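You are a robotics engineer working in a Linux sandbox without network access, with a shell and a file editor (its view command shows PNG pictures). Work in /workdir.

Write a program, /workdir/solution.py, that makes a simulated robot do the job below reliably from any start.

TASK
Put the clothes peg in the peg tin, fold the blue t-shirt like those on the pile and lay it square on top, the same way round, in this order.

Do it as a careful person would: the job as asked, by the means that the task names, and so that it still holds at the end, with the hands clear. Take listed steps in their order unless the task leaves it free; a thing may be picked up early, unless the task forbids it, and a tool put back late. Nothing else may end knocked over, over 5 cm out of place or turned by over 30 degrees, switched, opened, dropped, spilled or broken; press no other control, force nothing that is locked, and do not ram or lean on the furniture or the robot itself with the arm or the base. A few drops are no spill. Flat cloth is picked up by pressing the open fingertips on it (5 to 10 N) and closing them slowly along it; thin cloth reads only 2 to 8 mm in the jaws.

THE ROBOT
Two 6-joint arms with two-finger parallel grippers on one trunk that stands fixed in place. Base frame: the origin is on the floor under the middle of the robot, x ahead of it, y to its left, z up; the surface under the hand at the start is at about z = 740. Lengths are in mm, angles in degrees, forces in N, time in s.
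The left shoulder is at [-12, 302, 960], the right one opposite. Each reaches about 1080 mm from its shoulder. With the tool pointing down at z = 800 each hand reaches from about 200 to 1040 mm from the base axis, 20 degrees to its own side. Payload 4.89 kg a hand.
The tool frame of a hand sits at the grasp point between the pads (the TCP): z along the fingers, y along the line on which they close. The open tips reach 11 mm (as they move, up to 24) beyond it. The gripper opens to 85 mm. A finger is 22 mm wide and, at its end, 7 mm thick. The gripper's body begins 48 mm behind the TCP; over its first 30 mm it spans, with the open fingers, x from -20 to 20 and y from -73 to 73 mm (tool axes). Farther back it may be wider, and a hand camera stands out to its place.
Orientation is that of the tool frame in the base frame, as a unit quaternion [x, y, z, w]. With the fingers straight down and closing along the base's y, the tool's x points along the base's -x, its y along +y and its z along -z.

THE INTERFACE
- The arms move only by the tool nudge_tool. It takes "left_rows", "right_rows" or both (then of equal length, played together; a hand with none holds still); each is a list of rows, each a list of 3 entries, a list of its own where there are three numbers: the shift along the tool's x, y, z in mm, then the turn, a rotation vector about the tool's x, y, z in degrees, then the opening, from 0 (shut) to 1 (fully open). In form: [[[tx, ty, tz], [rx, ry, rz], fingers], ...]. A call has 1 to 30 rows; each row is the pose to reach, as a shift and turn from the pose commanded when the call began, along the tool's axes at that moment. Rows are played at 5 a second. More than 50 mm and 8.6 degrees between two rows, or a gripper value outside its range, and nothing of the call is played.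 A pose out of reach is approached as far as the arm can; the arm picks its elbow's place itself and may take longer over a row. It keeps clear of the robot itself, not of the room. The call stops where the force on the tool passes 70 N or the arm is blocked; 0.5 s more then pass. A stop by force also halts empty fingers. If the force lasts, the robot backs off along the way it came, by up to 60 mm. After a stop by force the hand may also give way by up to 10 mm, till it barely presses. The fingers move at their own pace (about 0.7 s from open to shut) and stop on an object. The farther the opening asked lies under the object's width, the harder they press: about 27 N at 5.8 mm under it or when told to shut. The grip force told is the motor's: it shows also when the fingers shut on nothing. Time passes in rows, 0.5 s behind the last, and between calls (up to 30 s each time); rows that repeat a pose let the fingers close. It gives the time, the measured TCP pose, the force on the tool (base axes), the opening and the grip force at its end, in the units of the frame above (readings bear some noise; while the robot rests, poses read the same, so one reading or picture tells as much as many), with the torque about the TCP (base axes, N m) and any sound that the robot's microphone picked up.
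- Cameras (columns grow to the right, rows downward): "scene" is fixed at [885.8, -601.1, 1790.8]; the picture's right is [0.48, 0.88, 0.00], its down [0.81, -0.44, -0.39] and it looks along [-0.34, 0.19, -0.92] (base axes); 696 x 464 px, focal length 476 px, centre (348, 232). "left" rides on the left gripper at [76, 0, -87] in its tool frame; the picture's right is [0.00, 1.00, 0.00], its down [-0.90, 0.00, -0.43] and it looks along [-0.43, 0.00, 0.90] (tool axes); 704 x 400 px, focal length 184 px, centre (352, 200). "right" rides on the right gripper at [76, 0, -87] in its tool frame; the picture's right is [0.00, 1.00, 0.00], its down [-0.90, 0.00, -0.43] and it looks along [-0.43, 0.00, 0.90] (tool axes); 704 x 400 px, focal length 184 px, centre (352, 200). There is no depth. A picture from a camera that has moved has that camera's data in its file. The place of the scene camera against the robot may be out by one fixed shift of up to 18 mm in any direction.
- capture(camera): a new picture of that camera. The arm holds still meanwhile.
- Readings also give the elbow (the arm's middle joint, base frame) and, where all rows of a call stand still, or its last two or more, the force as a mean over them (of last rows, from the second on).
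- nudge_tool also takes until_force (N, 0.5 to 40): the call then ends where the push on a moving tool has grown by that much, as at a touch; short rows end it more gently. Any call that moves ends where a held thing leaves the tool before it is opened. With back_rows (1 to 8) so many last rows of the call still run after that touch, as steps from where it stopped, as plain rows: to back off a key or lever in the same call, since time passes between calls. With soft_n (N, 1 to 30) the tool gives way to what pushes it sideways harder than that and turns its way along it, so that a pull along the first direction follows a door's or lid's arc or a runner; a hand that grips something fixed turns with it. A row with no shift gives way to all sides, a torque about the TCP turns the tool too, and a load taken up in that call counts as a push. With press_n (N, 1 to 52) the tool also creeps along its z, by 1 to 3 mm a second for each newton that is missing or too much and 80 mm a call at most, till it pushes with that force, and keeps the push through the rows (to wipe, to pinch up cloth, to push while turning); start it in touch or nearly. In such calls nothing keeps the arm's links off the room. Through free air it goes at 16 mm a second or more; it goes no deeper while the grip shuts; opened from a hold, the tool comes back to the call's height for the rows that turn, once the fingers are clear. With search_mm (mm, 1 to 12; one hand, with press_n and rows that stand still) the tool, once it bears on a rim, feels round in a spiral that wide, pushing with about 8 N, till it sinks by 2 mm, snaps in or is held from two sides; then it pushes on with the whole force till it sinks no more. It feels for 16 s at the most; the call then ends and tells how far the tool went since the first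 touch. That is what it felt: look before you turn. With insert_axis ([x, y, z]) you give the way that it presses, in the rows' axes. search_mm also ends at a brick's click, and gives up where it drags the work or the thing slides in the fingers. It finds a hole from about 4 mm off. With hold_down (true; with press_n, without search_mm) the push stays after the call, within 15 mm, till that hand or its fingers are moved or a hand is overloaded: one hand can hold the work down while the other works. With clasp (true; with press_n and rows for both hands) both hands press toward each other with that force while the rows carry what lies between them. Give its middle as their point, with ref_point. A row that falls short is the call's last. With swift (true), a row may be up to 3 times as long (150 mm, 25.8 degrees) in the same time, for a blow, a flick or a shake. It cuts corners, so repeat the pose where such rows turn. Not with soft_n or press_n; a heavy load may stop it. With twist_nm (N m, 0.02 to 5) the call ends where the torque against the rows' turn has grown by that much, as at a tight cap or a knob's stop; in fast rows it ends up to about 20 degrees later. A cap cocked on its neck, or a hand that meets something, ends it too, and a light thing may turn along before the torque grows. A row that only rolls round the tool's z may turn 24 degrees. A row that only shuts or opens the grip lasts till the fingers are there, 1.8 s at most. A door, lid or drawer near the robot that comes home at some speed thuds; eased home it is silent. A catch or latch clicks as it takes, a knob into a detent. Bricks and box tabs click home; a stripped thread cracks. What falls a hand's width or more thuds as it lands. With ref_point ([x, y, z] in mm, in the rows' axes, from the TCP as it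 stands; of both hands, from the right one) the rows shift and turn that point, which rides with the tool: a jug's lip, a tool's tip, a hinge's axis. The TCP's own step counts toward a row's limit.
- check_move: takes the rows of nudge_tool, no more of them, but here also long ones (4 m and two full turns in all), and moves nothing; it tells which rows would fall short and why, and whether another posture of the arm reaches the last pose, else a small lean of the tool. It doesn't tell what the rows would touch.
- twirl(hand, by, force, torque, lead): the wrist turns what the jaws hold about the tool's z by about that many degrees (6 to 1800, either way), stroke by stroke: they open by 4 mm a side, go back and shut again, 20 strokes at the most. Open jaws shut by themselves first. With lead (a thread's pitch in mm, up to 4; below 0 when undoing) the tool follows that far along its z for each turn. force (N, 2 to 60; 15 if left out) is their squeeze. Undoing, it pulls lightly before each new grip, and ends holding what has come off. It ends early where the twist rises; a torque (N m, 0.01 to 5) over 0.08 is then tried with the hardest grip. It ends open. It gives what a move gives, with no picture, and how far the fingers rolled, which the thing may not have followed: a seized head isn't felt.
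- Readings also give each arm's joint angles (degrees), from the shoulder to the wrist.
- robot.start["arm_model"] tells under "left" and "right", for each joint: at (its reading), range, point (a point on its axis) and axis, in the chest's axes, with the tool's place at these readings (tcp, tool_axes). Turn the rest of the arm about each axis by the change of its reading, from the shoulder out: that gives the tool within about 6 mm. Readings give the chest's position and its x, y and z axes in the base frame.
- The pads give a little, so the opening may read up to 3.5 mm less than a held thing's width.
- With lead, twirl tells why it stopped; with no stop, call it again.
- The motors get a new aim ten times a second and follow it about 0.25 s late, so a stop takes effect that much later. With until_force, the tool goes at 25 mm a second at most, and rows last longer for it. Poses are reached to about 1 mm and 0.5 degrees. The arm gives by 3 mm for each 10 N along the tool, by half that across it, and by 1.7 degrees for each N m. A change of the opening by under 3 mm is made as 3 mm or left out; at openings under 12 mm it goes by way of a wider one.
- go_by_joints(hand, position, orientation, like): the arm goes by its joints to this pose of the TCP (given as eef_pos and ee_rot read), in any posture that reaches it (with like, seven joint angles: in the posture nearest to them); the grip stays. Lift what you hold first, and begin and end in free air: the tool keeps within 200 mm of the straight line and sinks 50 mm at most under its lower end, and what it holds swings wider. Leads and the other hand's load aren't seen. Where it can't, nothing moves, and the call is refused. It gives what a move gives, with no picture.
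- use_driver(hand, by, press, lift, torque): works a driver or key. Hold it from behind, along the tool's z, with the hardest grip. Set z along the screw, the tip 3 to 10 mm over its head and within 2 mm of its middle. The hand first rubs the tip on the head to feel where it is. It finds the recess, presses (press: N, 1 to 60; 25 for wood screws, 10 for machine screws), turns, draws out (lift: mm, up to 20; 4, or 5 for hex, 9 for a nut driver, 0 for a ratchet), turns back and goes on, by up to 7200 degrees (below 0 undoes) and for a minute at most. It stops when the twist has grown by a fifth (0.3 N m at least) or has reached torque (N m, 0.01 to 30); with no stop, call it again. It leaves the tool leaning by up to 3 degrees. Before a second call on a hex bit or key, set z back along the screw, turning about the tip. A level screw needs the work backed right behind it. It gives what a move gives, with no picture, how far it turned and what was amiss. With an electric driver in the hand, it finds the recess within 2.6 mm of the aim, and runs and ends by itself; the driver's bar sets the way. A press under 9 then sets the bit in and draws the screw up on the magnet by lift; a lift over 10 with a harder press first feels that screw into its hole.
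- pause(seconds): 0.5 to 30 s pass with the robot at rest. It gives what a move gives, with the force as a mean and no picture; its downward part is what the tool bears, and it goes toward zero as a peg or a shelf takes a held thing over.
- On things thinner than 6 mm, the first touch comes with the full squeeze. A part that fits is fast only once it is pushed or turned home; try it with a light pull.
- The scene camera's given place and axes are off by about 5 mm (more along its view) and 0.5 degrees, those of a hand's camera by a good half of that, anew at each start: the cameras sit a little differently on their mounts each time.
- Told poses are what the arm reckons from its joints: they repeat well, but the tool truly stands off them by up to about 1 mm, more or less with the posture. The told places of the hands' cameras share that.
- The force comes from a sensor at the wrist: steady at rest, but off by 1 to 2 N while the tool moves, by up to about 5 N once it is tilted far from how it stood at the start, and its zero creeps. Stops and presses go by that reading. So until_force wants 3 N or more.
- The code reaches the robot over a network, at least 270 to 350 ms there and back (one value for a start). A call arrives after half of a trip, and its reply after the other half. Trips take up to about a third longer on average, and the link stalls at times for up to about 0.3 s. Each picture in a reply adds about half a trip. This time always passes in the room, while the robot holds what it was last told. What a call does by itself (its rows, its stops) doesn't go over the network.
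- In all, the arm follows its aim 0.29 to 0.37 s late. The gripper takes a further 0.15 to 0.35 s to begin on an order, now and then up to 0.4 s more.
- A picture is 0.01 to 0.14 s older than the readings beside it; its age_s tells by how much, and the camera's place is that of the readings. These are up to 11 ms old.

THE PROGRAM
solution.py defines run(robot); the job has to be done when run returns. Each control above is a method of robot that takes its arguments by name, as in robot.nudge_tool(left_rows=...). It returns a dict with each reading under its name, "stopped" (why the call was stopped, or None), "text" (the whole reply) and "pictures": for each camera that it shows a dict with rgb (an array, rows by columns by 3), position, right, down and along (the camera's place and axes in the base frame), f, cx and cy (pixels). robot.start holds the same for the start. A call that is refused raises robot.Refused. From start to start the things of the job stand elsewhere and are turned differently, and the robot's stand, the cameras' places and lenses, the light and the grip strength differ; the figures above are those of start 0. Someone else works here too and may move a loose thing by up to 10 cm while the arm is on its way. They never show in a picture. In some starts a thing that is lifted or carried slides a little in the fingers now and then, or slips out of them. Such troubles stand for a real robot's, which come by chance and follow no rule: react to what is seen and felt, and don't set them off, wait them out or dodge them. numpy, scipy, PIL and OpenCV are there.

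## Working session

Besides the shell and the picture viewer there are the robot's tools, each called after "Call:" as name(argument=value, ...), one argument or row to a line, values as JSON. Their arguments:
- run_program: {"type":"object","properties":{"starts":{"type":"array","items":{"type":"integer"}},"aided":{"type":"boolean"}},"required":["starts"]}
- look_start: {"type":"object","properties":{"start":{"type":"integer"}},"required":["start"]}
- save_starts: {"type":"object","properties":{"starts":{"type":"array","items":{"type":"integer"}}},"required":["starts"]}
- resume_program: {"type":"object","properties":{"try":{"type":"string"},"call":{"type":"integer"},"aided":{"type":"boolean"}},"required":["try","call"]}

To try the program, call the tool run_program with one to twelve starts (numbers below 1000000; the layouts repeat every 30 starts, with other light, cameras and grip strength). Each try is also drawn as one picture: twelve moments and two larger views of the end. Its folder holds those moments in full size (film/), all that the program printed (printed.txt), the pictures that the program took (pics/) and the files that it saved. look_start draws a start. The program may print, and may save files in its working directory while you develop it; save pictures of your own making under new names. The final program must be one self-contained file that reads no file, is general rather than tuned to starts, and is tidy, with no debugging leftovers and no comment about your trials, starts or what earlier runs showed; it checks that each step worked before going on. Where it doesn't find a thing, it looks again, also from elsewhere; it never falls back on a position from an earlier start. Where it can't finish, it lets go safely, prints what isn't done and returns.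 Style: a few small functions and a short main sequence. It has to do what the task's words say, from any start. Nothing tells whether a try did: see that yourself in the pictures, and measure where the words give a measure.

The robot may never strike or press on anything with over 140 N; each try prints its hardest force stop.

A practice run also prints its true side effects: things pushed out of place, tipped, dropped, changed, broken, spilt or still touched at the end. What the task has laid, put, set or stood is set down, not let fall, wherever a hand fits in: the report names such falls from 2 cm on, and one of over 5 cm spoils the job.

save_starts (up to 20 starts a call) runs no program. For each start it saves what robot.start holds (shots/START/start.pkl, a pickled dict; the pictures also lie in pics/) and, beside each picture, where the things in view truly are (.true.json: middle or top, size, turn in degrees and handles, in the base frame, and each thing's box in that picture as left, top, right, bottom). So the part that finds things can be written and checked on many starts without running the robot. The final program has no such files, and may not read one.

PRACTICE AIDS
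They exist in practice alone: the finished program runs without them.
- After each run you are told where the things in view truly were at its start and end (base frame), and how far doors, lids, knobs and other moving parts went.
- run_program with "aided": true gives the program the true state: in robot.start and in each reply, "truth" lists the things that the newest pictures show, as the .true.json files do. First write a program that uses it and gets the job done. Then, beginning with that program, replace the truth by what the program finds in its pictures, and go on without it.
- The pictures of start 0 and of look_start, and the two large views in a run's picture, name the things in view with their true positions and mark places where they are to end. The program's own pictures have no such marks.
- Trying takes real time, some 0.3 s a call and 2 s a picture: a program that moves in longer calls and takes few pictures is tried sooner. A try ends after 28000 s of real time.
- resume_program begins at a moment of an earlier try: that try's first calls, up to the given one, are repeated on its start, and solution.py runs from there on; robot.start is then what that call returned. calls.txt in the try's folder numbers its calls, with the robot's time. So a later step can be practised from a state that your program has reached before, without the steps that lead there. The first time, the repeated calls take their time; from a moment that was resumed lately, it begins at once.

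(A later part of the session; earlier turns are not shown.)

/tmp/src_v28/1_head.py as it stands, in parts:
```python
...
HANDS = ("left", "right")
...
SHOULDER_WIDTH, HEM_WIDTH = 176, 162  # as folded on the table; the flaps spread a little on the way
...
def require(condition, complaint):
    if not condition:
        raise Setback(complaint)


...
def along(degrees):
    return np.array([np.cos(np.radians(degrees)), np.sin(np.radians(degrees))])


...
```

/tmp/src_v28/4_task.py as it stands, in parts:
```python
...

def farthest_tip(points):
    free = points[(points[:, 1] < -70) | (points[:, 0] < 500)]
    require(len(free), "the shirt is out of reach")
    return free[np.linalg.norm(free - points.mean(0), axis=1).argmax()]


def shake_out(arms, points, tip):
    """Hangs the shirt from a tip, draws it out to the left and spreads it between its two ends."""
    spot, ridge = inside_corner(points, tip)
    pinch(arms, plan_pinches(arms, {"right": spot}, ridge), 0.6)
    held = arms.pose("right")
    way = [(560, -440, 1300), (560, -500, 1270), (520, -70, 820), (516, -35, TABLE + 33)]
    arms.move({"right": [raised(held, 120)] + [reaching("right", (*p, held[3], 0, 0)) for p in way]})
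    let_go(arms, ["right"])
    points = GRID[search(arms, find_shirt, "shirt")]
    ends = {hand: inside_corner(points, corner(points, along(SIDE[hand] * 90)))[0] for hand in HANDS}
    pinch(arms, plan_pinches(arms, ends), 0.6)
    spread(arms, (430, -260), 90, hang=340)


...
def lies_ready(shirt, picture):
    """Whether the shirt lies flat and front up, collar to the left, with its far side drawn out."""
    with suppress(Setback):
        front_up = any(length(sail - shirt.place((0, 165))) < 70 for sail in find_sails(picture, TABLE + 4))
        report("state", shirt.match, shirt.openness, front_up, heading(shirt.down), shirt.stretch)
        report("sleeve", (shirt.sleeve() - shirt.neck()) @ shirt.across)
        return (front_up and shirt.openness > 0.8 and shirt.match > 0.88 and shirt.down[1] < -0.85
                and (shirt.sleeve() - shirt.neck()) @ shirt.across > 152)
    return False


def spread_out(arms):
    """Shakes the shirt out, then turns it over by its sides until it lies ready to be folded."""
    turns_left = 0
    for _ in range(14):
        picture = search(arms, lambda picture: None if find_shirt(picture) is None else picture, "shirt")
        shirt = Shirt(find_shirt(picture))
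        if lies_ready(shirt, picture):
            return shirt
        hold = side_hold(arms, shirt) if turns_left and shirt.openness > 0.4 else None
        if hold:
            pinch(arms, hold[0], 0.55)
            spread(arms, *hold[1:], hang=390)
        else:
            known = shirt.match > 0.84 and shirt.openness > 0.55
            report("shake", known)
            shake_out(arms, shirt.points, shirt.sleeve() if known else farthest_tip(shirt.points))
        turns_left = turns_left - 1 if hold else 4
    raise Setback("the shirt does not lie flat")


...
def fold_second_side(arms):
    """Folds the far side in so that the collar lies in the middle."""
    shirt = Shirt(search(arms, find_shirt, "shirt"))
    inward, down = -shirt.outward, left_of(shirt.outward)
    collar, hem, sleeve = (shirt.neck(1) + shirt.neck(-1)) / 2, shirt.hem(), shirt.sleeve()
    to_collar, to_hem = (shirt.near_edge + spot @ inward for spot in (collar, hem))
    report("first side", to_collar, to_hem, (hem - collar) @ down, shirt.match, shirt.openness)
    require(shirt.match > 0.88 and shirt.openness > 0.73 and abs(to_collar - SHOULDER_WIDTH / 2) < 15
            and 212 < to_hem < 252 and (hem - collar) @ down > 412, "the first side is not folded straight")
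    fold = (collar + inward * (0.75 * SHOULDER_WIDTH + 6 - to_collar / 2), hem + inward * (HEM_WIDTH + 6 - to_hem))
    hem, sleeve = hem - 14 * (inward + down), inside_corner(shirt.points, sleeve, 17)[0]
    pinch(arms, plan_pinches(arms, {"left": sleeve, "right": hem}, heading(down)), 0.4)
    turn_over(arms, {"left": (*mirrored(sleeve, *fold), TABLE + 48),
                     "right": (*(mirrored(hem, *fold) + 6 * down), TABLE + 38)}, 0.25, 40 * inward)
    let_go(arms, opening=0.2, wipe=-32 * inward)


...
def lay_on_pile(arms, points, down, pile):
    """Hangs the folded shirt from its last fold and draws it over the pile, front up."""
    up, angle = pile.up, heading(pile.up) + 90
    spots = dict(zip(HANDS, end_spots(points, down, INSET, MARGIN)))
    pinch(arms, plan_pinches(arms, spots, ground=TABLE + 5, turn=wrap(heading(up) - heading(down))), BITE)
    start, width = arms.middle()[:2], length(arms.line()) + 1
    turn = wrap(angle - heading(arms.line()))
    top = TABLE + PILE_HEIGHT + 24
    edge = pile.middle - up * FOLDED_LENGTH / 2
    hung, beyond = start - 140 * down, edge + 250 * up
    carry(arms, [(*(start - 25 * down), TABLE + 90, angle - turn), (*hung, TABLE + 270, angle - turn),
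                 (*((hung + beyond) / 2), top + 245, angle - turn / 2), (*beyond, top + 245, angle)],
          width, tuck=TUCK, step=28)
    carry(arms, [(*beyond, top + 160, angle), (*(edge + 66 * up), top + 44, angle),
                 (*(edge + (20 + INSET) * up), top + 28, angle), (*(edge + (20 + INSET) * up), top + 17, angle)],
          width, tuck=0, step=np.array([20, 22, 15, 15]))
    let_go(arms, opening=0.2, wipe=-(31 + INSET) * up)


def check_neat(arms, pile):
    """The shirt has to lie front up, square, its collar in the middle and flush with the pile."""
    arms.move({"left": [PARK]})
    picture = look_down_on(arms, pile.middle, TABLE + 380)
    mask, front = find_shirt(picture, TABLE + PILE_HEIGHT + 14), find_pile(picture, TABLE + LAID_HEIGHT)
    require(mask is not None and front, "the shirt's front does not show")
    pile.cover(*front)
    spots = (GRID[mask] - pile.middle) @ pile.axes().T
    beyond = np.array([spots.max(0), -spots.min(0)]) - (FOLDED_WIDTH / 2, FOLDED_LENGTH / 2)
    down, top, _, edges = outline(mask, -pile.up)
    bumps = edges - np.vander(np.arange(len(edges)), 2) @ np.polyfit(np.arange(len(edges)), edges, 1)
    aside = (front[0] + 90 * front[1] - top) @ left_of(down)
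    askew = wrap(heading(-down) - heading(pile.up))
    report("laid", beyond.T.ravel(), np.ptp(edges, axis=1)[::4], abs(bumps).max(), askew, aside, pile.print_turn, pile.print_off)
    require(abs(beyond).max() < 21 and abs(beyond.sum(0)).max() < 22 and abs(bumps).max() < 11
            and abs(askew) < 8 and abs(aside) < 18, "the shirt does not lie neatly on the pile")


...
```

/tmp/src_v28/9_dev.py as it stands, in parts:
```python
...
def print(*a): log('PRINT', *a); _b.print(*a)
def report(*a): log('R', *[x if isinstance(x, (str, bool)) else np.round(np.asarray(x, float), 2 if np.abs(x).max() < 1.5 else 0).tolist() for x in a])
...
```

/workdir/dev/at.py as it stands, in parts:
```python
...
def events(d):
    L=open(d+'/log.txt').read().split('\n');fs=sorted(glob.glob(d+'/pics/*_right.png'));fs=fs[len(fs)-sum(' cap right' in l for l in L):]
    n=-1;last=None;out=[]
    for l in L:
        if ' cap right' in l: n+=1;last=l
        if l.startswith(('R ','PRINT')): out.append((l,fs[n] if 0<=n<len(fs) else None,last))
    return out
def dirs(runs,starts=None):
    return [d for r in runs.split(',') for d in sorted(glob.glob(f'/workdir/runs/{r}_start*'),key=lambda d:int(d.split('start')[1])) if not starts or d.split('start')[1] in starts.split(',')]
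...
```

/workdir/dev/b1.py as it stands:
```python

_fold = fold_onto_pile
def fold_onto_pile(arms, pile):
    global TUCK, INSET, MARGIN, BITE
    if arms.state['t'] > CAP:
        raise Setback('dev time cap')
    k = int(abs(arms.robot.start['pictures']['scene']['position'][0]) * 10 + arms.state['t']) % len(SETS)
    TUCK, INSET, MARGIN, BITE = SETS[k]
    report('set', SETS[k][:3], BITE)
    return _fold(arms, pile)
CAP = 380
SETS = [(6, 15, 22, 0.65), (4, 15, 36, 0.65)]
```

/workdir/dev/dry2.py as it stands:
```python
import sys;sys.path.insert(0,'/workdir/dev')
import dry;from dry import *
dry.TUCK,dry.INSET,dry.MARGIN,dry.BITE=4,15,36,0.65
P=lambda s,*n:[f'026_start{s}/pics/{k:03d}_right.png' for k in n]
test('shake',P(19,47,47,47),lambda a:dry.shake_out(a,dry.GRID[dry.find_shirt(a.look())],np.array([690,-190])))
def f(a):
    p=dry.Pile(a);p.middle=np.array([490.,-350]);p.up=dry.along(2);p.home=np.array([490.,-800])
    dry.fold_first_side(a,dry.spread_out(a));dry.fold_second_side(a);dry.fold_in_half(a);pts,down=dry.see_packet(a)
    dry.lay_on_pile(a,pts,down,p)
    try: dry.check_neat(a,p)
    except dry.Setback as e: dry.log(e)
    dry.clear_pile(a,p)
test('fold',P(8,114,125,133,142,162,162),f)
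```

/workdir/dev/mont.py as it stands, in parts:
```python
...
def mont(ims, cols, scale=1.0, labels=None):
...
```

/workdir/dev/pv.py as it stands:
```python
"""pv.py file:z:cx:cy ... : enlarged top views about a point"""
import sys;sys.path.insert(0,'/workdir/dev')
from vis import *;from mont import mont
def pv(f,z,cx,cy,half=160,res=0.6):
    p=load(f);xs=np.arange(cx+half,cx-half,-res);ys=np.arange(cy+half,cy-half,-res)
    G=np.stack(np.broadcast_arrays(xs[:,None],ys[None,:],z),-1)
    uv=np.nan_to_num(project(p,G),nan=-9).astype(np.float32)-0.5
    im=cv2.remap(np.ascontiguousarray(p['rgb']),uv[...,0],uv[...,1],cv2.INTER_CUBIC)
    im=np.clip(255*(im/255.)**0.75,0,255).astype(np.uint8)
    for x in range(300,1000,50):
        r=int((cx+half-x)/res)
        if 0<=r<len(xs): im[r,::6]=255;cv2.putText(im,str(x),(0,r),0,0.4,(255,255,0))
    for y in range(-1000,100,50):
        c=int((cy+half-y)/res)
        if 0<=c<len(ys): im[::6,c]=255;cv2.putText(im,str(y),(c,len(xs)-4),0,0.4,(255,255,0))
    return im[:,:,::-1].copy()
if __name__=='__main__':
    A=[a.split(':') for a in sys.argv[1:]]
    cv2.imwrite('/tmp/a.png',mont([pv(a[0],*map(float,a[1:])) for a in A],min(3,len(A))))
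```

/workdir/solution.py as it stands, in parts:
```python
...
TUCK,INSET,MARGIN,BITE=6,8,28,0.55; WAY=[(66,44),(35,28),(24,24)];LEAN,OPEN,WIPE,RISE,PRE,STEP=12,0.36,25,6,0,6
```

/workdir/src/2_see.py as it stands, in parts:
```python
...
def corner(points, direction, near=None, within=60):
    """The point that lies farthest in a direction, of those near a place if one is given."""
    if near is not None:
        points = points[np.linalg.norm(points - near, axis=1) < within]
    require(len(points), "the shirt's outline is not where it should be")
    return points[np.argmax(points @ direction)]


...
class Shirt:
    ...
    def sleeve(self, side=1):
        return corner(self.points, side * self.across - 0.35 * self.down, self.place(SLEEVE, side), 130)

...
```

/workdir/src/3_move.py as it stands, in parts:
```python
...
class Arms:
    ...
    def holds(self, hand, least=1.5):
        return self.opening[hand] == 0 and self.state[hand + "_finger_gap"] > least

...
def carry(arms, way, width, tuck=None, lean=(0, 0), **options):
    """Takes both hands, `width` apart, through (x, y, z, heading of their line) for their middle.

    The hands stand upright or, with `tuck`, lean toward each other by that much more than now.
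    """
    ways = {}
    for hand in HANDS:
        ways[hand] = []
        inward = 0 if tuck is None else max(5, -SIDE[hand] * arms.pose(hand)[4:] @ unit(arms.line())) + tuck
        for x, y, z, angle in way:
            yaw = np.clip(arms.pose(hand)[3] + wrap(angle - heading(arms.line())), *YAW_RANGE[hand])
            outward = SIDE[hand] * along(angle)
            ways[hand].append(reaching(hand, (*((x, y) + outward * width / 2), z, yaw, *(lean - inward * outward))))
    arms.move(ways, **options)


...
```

View /tmp/a.png

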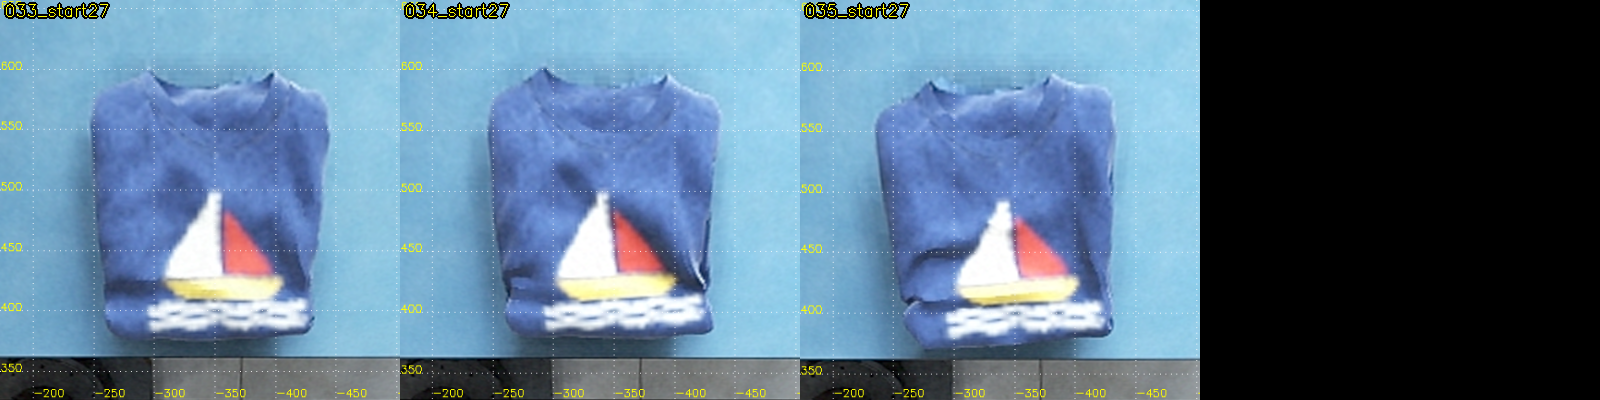

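```bash
cd /workdir; ls runs | tail -4; grep -n "best = " src/2_see.py; grep -n "def carry" src/3_move.py; for s in 25 27 29; do echo == $s; grep -E '^R (state|sleeve|hold|shake|first|set)' runs/028_start$s/log.txt | sed 's/^R //' | cut -c1-70 | awk '{printf "%s | ", $0; if ($1=="hold"||$1=="shake"||$1=="first") print ""}'; done
```

```text
032_start27
033_start27
034_start27
035_start27
160:        best = -np.inf
158:def carry(arms, way, width, tuck=None, lean=(0, 0), **options):
== 25
set [4.0, 15.0, 36.0] 0.65 | state 0.21 0.15 False -9.0 0.84 | shake 0.0 | 
state 0.82 0.51 False 147.0 0.84 | sleeve 194.0 | shake 0.0 | 
state 0.79 0.44 False -36.0 0.84 | hold 1.0 16.0 [628.0, -257.0] [446.0, -43.0] | 
state 0.91 0.86 True -87.0 0.84 | sleeve 172.0 | first side 95.0 232.0 432.0 0.93 0.8 | 
set [4.0, 15.0, 36.0] 0.65 | state 0.05 0.14 False 129.0 0.84 | sleeve 146.0 | shake 0.0 | 
state 0.8 0.52 False -54.0 0.84 | sleeve 86.0 | hold 1.0 0.0 [638.0, -315.0] [432.0, -47.0] | 
state 0.79 0.62 False 84.0 0.92 | sleeve 177.0 | shake 0.0 | 
state 0.7 0.39 False -177.0 0.84 | sleeve 138.0 | shake 0.0 | 
state 0.71 0.41 False 54.0 0.84 | shake 0.0 | 
state 0.72 0.46 False -138.0 0.84 | sleeve 156.0 | shake 0.0 | 
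state 0.75 0.51 False -147.0 0.84 | sleeve 161.0 | shake 0.0 | 
state 0.79 0.52 False -147.0 0.84 | sleeve 112.0 | hold 1.0 0.0 [411.0, -465.0] [605.0, -336.0] | 
state 0.61 0.55 False 111.0 0.84 | sleeve 140.0 | shake 0.0 | 
state 0.85 0.64 False -129.0 0.92 | sleeve 192.0 | hold 1.0 0.0 [448.0, -491.0] [651.0, -210.0] | 
state 0.91 0.88 True -87.0 1.0 | sleeve 174.0 | first side 98.0 235.0 433.0 0.93 0.76 | 
== 27
set [6.0, 15.0, 22.0] 0.65 | state 0.36 0.21 False -99.0 0.84 | sleeve 105.0 | shake 0.0 | 
state 0.93 0.74 True -141.0 0.92 | sleeve 195.0 | hold 1.0 0.0 [426.0, -489.0] [694.0, -263.0] | 
state 0.94 0.9 False -87.0 1.0 | sleeve 188.0 | hold 1.0 0.0 [667.0, -456.0] [650.0, -101.0] | 
state 0.96 0.9 True -87.0 1.0 | sleeve 176.0 | first side 91.0 234.0 436.0 0.94 0.79 | 
set [4.0, 15.0, 36.0] 0.65 | state 0.18 0.17 False 135.0 0.84 | sleeve 129.0 | shake 0.0 | 
state 0.71 0.45 False -90.0 0.84 | sleeve 136.0 | hold 1.0 0.0 [482.0, -418.0] [538.0, -97.0] | 
state 0.9 0.69 True -99.0 0.92 | sleeve 174.0 | hold 1.0 0.0 [549.0, -481.0] [628.0, -146.0] | 
state 0.95 0.88 False -87.0 1.0 | sleeve 174.0 | hold 1.0 0.0 [671.0, -440.0] [641.0, -92.0] | 
state 0.94 0.9 True -87.0 1.0 | sleeve 146.0 | hold 1.0 0.0 [677.0, -444.0] [638.0, -94.0] | 
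state 0.93 0.89 False -84.0 1.0 | sleeve 159.0 | shake 1.0 | 
state 0.9 0.65 False -141.0 0.84 | sleeve 193.0 | hold 1.0 0.0 [416.0, -471.0] [672.0, -246.0] | 
state 0.9 0.78 False -93.0 0.92 | sleeve 186.0 | hold 1.0 0.0 [608.0, -401.0] [644.0, -112.0] | 
state 0.93 0.79 True -90.0 0.92 | sleeve 172.0 | hold 1.0 0.0 [652.0, -480.0] [640.0, -134.0] | 
state 0.95 0.91 False -87.0 1.0 | sleeve 162.0 | hold 1.0 0.0 [683.0, -440.0] [652.0, -86.0] | 
state 0.93 0.9 True -87.0 1.0 | sleeve 140.0 | shake 1.0 | 
state 0.92 0.65 False -144.0 0.84 | sleeve 189.0 | hold 1.0 0.0 [414.0, -480.0] [666.0, -266.0] | 
state 0.88 0.79 True -93.0 0.92 | sleeve 190.0 | hold 1.0 0.0 [600.0, -448.0] [649.0, -98.0] | 
state 0.93 0.89 False -84.0 1.0 | sleeve 137.0 | hold 1.0 0.0 [702.0, -435.0] [644.0, -90.0] | 
== 29
set [4.0, 15.0, 36.0] 0.65 | state 0.37 0.2 False -108.0 0.84 | sleeve 114.0 | shake 0.0 | 
state 0.77 0.45 False -102.0 0.84 | sleeve 178.0 | hold 1.0 0.0 [443.0, -419.0] [563.0, -149.0] | 
state 0.82 0.47 False 147.0 0.84 | sleeve 190.0 | shake 0.0 | 
state 0.88 0.65 False -138.0 0.84 | sleeve 202.0 | hold 1.0 0.0 [427.0, -478.0] [649.0, -234.0] | 
state 0.89 0.86 True -93.0 1.0 | sleeve 193.0 | first side 73.0 228.0 430.0 0.93 0.76 | 
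set [6.0, 15.0, 22.0] 0.65 | state 0.93 0.76 False -90.0 1.0 | sleeve 182.0 | shake 1.0 | 
state 0.89 0.63 False -141.0 0.84 | sleeve 189.0 | hold 1.0 0.0 [420.0, -511.0] [657.0, -276.0] | 
state 0.87 0.68 False -93.0 0.84 | sleeve 186.0 | hold 1.0 0.0 [627.0, -344.0] [643.0, -101.0] | 
state 0.9 0.79 True -87.0 0.92 | sleeve 182.0 | hold 1.0 0.0 [661.0, -470.0] [633.0, -136.0] | 
state 0.92 0.84 False -87.0 0.92 | sleeve 174.0 | hold 1.0 0.0 [612.0, -452.0] [632.0, -106.0] | 
state 0.93 0.82 True -87.0 1.0 | sleeve 174.0 | first side 73.0 222.0 426.0 0.93 0.71 | 
```

```bash
cd /workdir; cat > dev/sp.py <<'E'
"""sp.py RUN starts: the spreading states in order"""
import sys;sys.path.insert(0,'/workdir/dev')
from at import *
ims=[];names=[]
for d in dirs(sys.argv[1],sys.argv[2] if len(sys.argv)>2 and sys.argv[2]!='-' else None):
    ev=events(d)
    for i,(l,f,cap) in enumerate(ev):
        if l.startswith(('R state','R first')):
            nxt=next((e[0] for e in ev[i+1:i+3] if e[0].startswith(('R hold','R shake'))),'')
            im=cv2.resize(pv(f,746,590,-250,300,1.45),(290,290))
            ims.append(im);names.append(d.split('start')[1]+' '+f[-13:-10]+' '+(' '.join(l.split()[2:4]) if 'state' in l else 'F')+' '+nxt[2:3]+(nxt[11:13] if 'hold' in nxt else ''))
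a,b=(int(x) for x in sys.argv[3].split(':')) if len(sys.argv)>3 else (0,30)
cv2.imwrite('/tmp/a.png',mont(ims[a:b],6,1,names[a:b]));print(len(ims))
E
python dev/sp.py 028 25,29
```

```text
30
```

View /tmp/a.png

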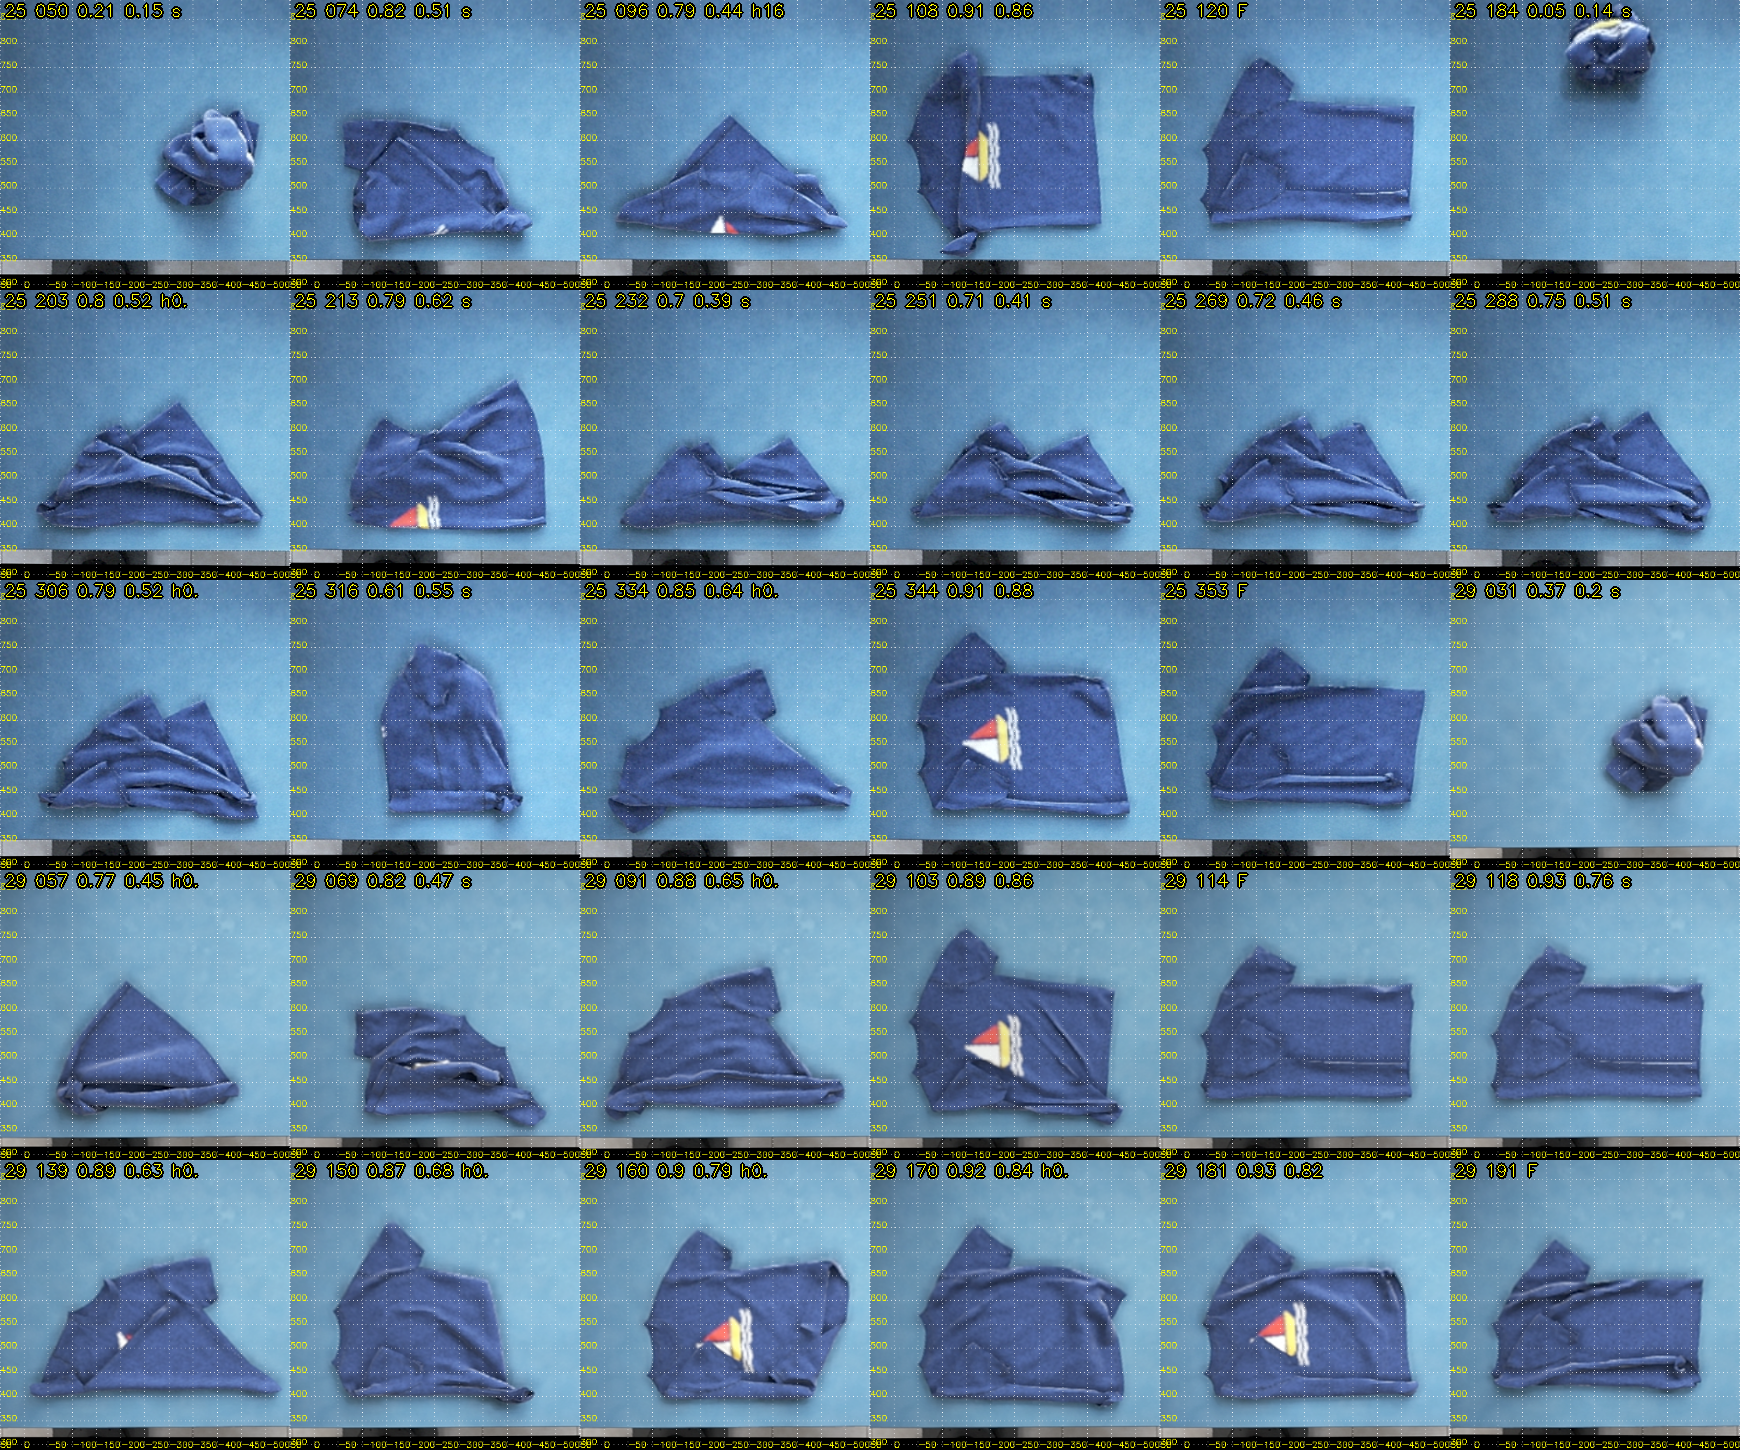

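```bash
cd /workdir; python dev/sp.py 028 27,31 2:26
```

```text
25
```

View /tmp/a.png

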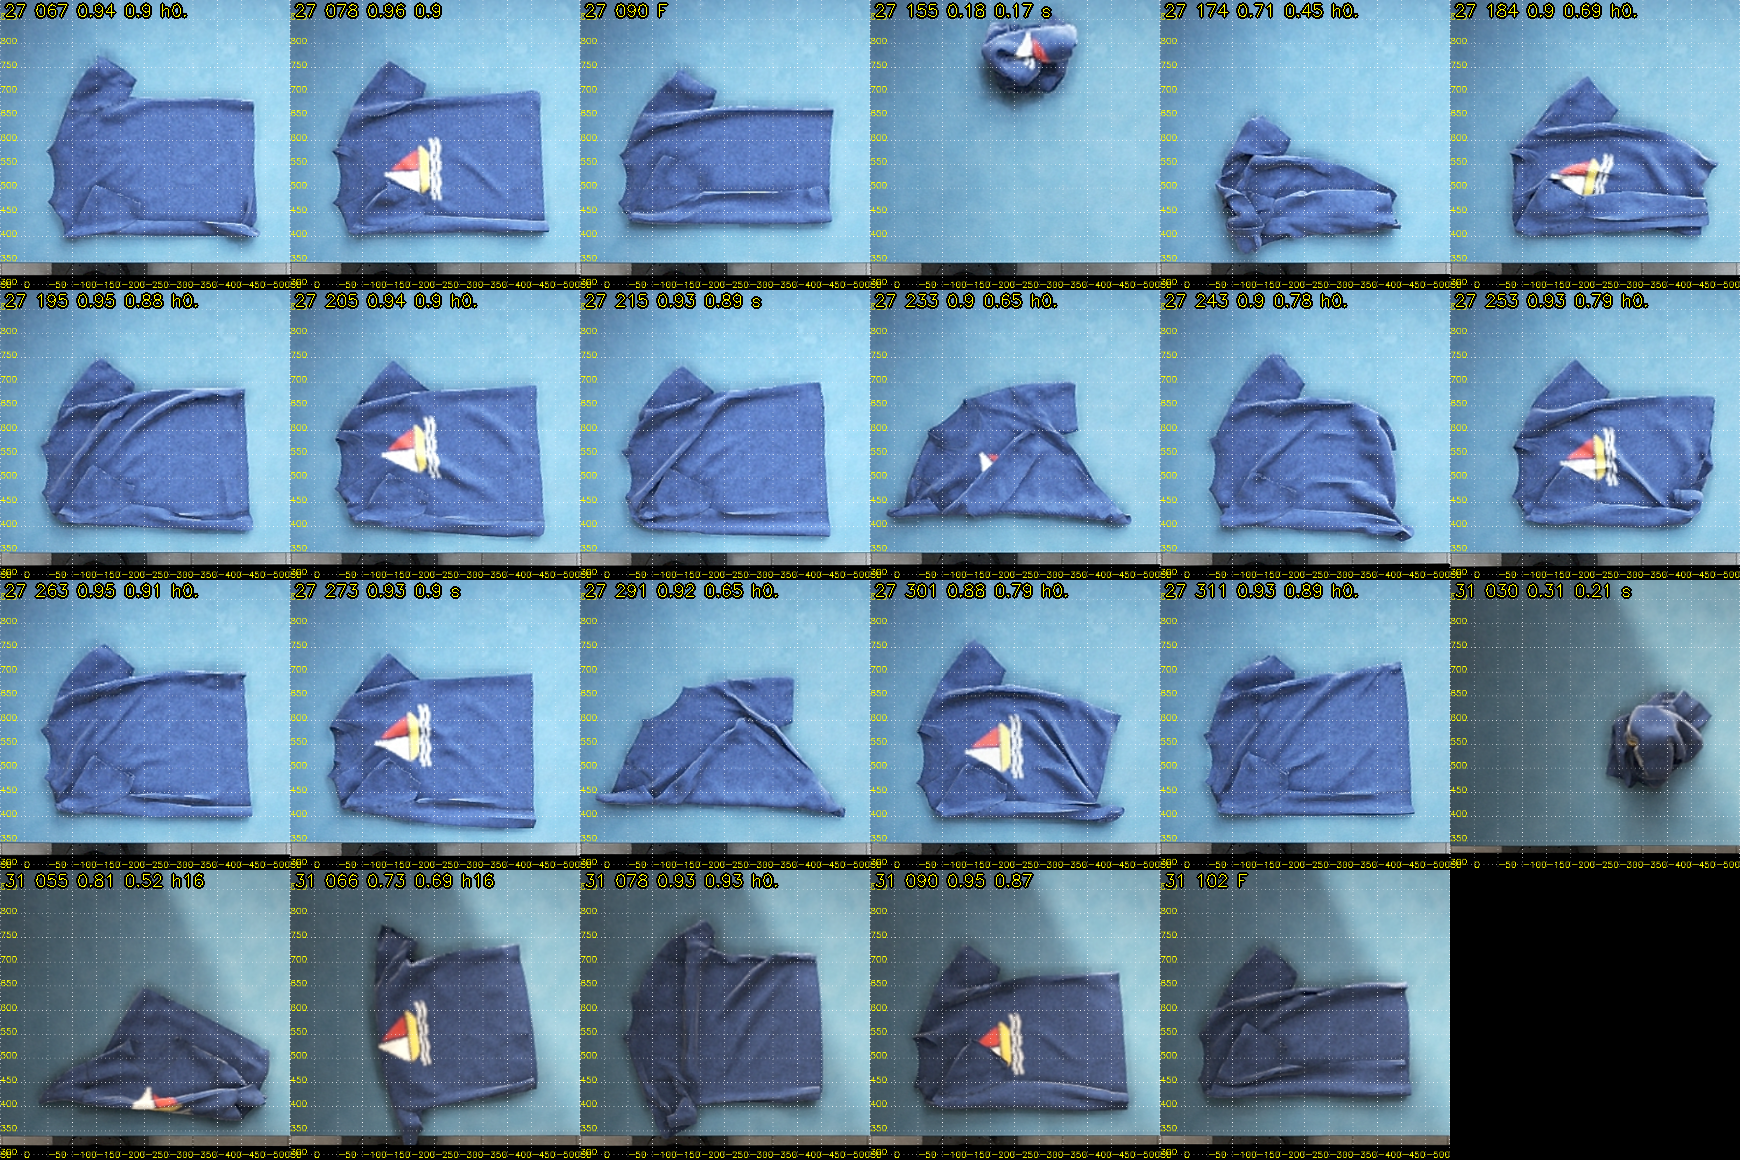

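```bash
cd /workdir; tail -14 runs/028_start26/log.txt | cut -c1-220; grep -h "left the tool" runs/028*/log.txt | grep -v PRINT | cut -c1-230; python dev/sp.py 028 26,28,30,32,33,34,35,36 0:36
```

```text
#37 [524 t=99] let_go<spread l [430, -75, 944, -90, 0, 0] F[1, 0, 0] g34.0/0 r [430, -443, 943, -90, 0, 0] F[0, -1, 0] g34.4/0 gap219/180 
#38 [529 t=102] overview<search l [420, 129, 1130, 0, 0, 0] F[0, 0, 0] g85.3/0 r [621, -280, 1212, 0, 0, 0] F[0, 0, -1] g85.3/0 gap313/262 
#39 cap right [[670, -154, 754], [719, -337, 743], [405, -464, 750], [384, -83, 747]] [498.0, -255.0, 742.0] 0.62 790.0
R state 0.74 0.64 False 9.0 1.0
R hold 1.0 16.0 [703.0, -322.0] [409.0, -441.0]
#40 [539 t=108] pinch<spread_out l [406, -440, 768, 2, 25, 1] F[0, 2, 2] g47.6/0 r [705, -319, 766, 22, 0, 0] F[0, 0, 1] g47.2/0 gap107/304 
#41 [613 t=116] pinch<spread_out l [408, -440, 770, 2, 25, 1] F[-1, 3, 8] g4.1/21 r [706, -319, 766, 22, 0, 0] F[1, 0, 8] g6.0/3 gap106/304 
#42 [649 t=121] carry<spread l [578, -128, 1196, -94, 4, -4] F[0, 0, -1] g3.6/21 r [662, -428, 1196, -74, 0, 0] F[1, 0, 0] g5.6/2 gap172/252 
#43 [669 t=123] carry<spread l [570, -105, 1196, -94, 3, -3] F[1, 1, -1] g3.6/21 r [669, -450, 1198, -74, 0, 0] F[0, 0, 0] g0.0/2 gap218/245 stopped in row 5 (right hand): the force on the tool changed by as much as was 
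#44 [725 t=129] carry<spread l [372, -111, 774, -94, 0, 0] F[1, 0, 1] g3.6/21 r [466, -443, 774, -74, 0, 0] F[1, -1, 0] g0.0/17 gap182/168 
#45 [740 t=131] let_go<spread l [372, -111, 773, -94, 0, 0] F[0, 0, 0] g34.4/0 r [466, -443, 774, -74, 0, 0] F[1, -1, 1] g34.0/0 gap180/167 
#46 [752 t=134] let_go<spread l [372, -111, 943, -94, 0, 0] F[1, 0, -1] g34.4/0 r [465, -444, 944, -74, 0, 0] F[0, -1, -1] g34.0/0 gap182/235 
#47 [757 t=137] overview<search l [420, 130, 1131, 0, 0, 0] F[0, 0, 0] g85.3/0 r [621, -281, 1214, 0, 0, 0] F[1, -1, 0] g85.3/0 gap315/263 
#48 cap right [[596, -168, 742], [650, -223, 742], [369, -100, 756], [656, -80, 741]] [578.0, -35.0, 742.0] 0.32 800.0
#14 [22 t=24] put_peg_in_tin<persist r [729, -229, 810, -49, 0, 0] F[0, 1, 0] g0.0/32 gap328/198 stopped in row 14 (right hand): the held thing left the tool; the commanded pose is now th
#51 [760 t=145] carry<spread l [620, -31, 1148, 91, 0, 0] F[0, 0, 0] g0.0/15 r [621, -491, 1149, 90, 0, 0] F[0, 1, -1] g4.4/22 gap299/163 stopped in row 7 (left hand): the held thing left the tool; the commanded pose is now the 
#12 [21 t=24] put_peg_in_tin<persist r [752, -109, 810, 78, 0, 0] F[-1, 0, 0] g0.0/28 gap267/126 stopped in row 9 (right hand): the held thing left the tool; the commanded pose is now the
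#50 [450 t=124] carry<spread l [620, -15, 1149, -90, 0, 0] F[0, 0, 0] g0.0/16 r [620, -506, 1148, -90, 0, 0] F[0, 0, 0] g3.8/34 gap342/152 stopped in row 11 (left hand): the held thing left the tool; the commanded pose is now the
#14 [24 t=27] put_peg_in_tin<persist r [750, -303, 810, -53, 0, 0] F[0, 0, 0] g0.0/27 gap387/262 stopped in row 13 (right hand): the held thing left the tool; the commanded pose is now th
44
```

View /tmp/a.png

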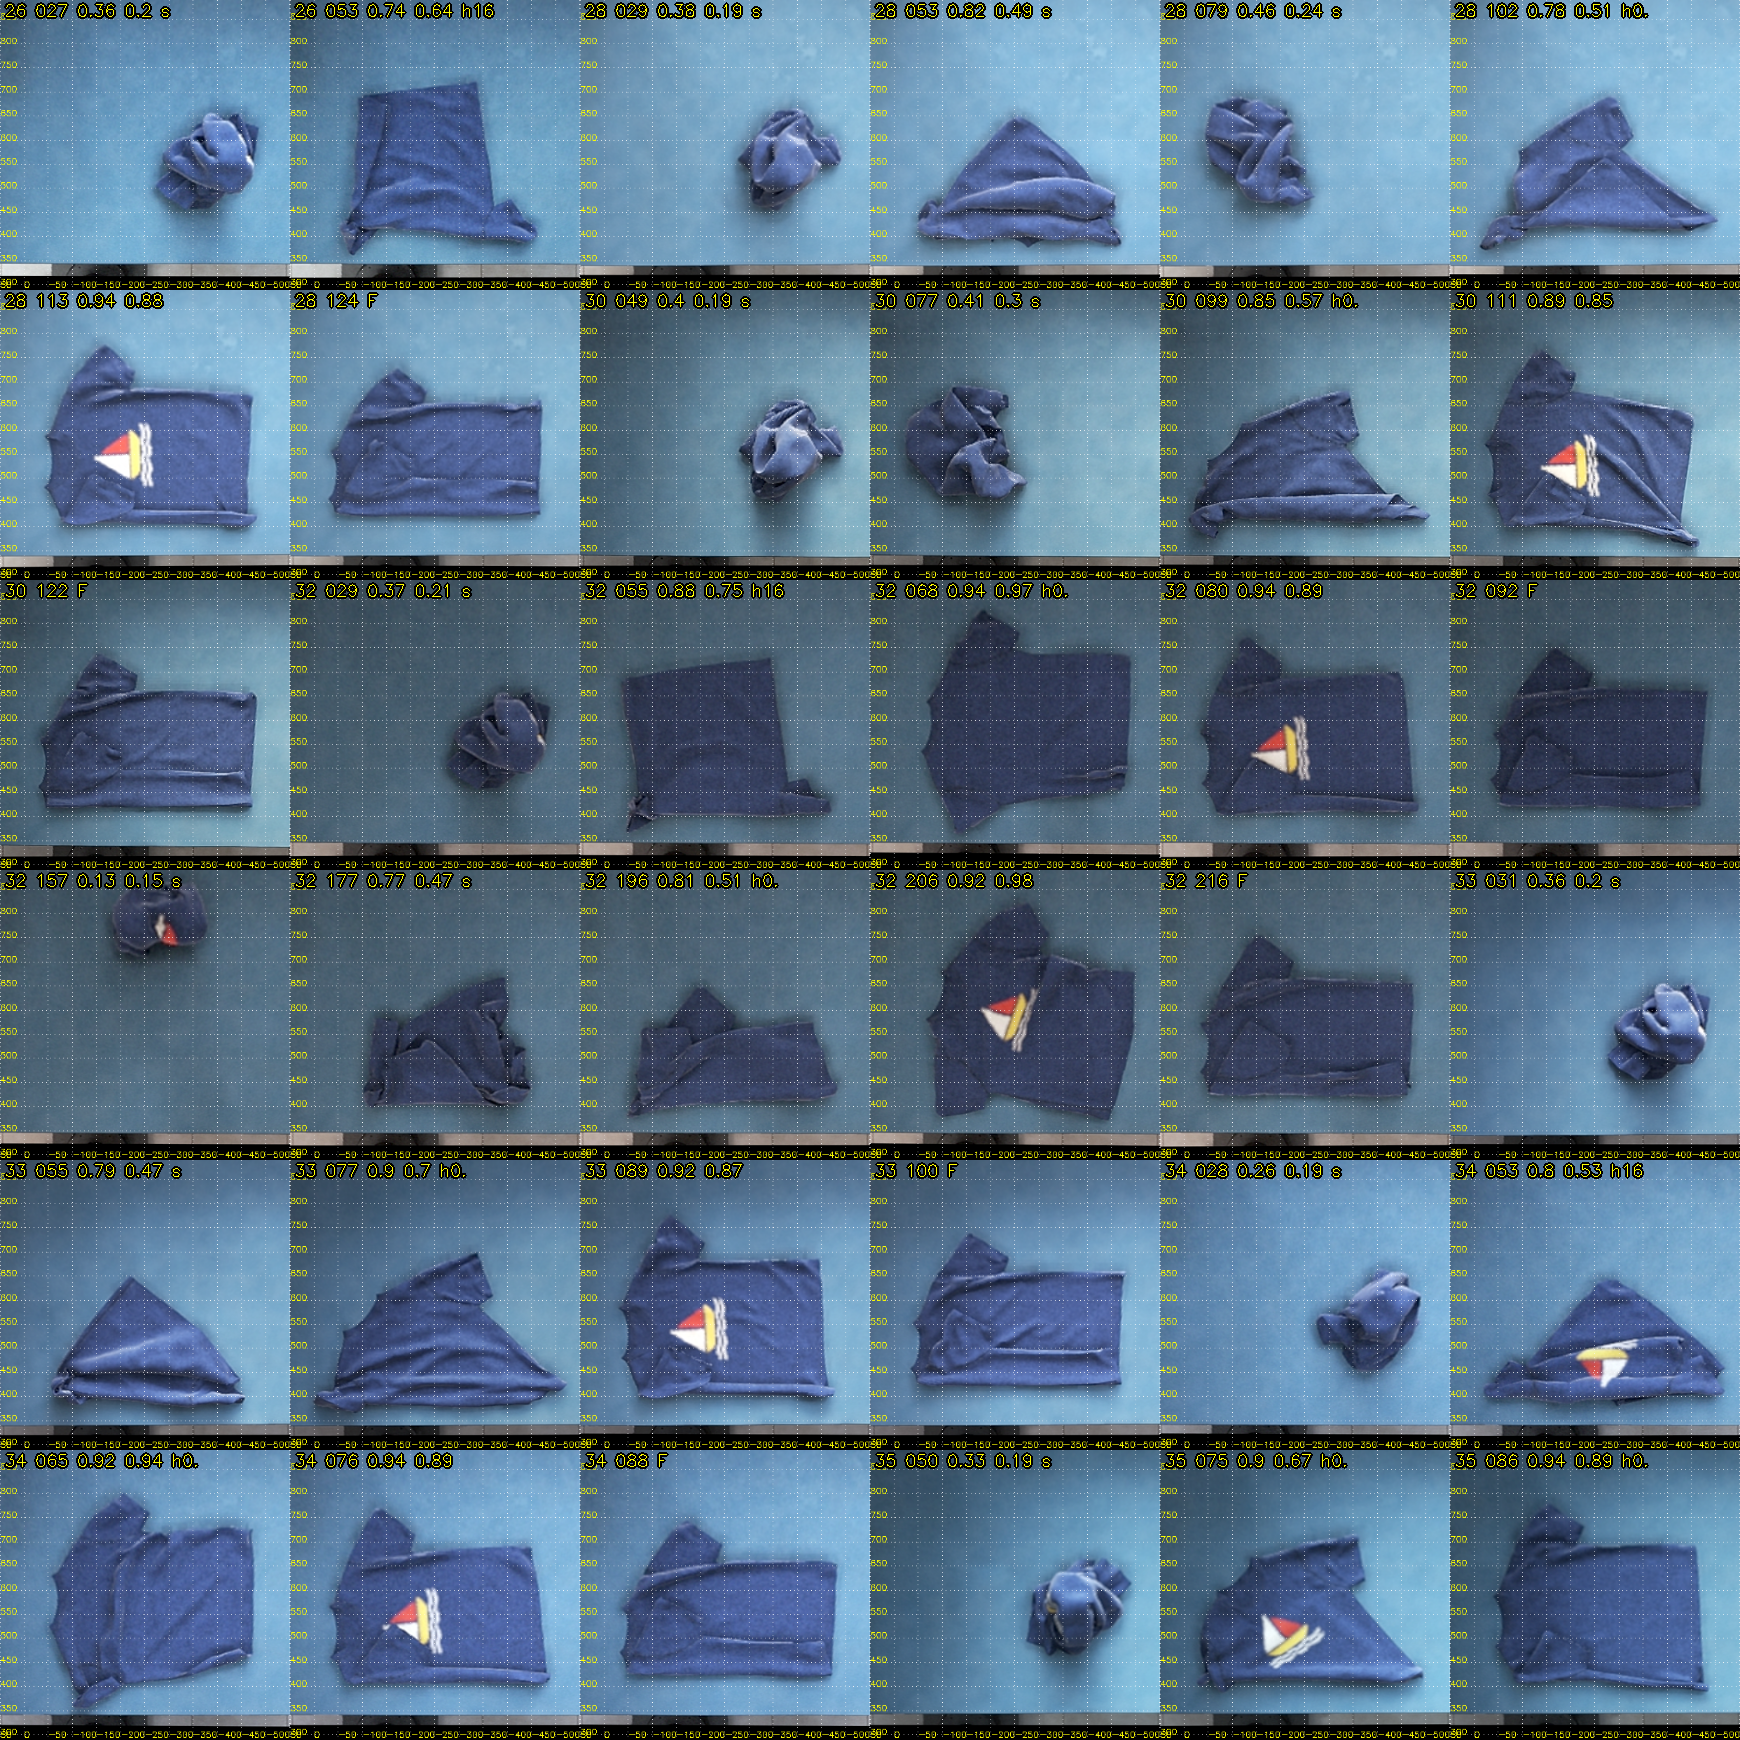

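```bash
cd /workdir; python - <<'E'
p='src/4_task.py';s=open(p).read()
def rep(a,b):
    global s
    assert s.count(a)==1,a
    s=s.replace(a,b)
a=s.index("def farthest_tip");b=s.index("def shake_out")
s=s[:a]+'''def loose_tip(shirt, side):
    """A tip to hang the shirt from: its far sleeve, a corner that hung free, or the tip of a heap."""
    if shirt.match > 0.84 and shirt.openness > 0.55:
        return shirt.sleeve()
    free = shirt.points[(shirt.points[:, 1] < -70) | (shirt.points[:, 0] < 500)]
    require(len(free), "the shirt is out of reach")
    if shirt.openness > 0.36:
        return corner(free, along(25 * side))
    return free[np.linalg.norm(free - shirt.points.mean(0), axis=1).argmax()]


'''+s[b:]
rep("""            known = shirt.match > 0.84 and shirt.openness > 0.55
            report("shake", known)
            shake_out(arms, shirt.points, shirt.sleeve() if known else farthest_tip(shirt.points))
        turns_left = turns_left - 1 if hold else 4
""","""            report("shake", loose_tip(shirt, side))
            shake_out(arms, shirt.points, loose_tip(shirt, side))
        turns_left = turns_left - 1 if hold else 3
""")
rep("    for _ in range(14):\n        picture","    for side in (-1, 1) * 9:\n        picture")
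rep("shirt.openness > 0.8 and","shirt.openness > 0.77 and")
rep("abs(to_collar - SHOULDER_WIDTH / 2) < 15","abs(to_collar - SHOULDER_WIDTH / 2) < 17")
a=s.index("    carry(arms, [(*beyond, top + 160");b=s.index("def check_neat")
s=s[:a]+'''    end = edge + (INSET + 14) * up
    carry(arms, [(*beyond, top + 160, angle), (*(end + 38 * up), top + 44, angle), (*(end + 10 * up), top + 28, angle),
                 (*end, top + 24, angle)], width, tuck=0, lean=10 * up, step=np.array([20, 22, 12, 12]))
    carry(arms, [(*(end - 25 * up), top + rise, angle) for rise in (30, 70, 200)],
          width, tuck=0, lean=10 * up, step=np.array([6, 20, 45]), opening=0.36)


'''+s[b:]
open(p,'w').write(s)
p='src/3_move.py';s=open(p).read()
rep("""    ways = {}
    for hand in HANDS:
        ways[hand] = []
        inward""","""    ways = {}
    for hand in HANDS:
        require(arms.holds(hand), f"the cloth slipped from the {hand} hand")
        ways[hand] = []
        inward""")
open(p,'w').write(s)
E
sed -i 's/^CAP = .*/CAP = 420/; s/^SETS = .*/SETS = [(6, 15, 22, 0.65), (6, 10, 22, 0.57)]/' dev/b1.py; dev/build.sh dev/b1.py; sed -i 's/P(8,114,125,133,142,162,162)/P(8,114,125,133,142,162,162)/' dev/dry2.py; python dev/dry2.py 2>&1 | tail -5; grep lay_on /tmp/dry/log.txt | tail -6 | cut -c1-200; grep -h "lay_on" runs/028*/log.txt | grep carry | grep -oE "g[0-9.]+/" | sort | uniq -c | head -3; grep -h "<spread " runs/028*/log.txt runs/026*/log.txt | grep carry | grep -oE "g[0-9.]+/" | sort | uniq -c | head -8
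```

```text
#26 [1 t=64] pinch<lay_on_pile l [564, -195, 773, -1, -17, 0] F[0, 0, 0] g55.2/0 r [451, -193, 774, -1, 25, -1] F[0, 0, 0] g55.2/0 gap37/103 
#27 [1 t=66] pinch<lay_on_pile l [564, -195, 773, -1, -17, 0] F[0, 0, 0] g4/25 r [451, -193, 774, -1, 25, -1] F[0, 0, 0] g4/25 gap37/103 
#28 [1 t=72] carry<lay_on_pile l [624, -288, 1051, 92, 2, -23] F[0, 0, 0] g4/25 r [628, -402, 1051, 92, -1, 29] F[0, 0, 0] g4/25 gap55/177 
#29 [1 t=77] carry<lay_on_pile l [403, -296, 830, 92, 11, -22] F[0, 0, 0] g4/25 r [407, -410, 830, 92, 9, 29] F[0, 0, 0] g4/25 gap55/185 
#30 [1 t=80] carry<lay_on_pile l [378, -297, 1006, 92, 11, -22] F[0, 0, 0] g30.6/0 r [382, -411, 1006, 92, 9, 29] F[0, 0, 0] g30.6/0 gap55/312 
      5 g6.0/
      2 g6.3/
      1 g6.4/
      7 g0.0/
     12 g2.4/
      4 g2.5/
      3 g2.6/
      3 g2.7/
      4 g2.8/
     10 g2.9/
      9 g3.1/
```

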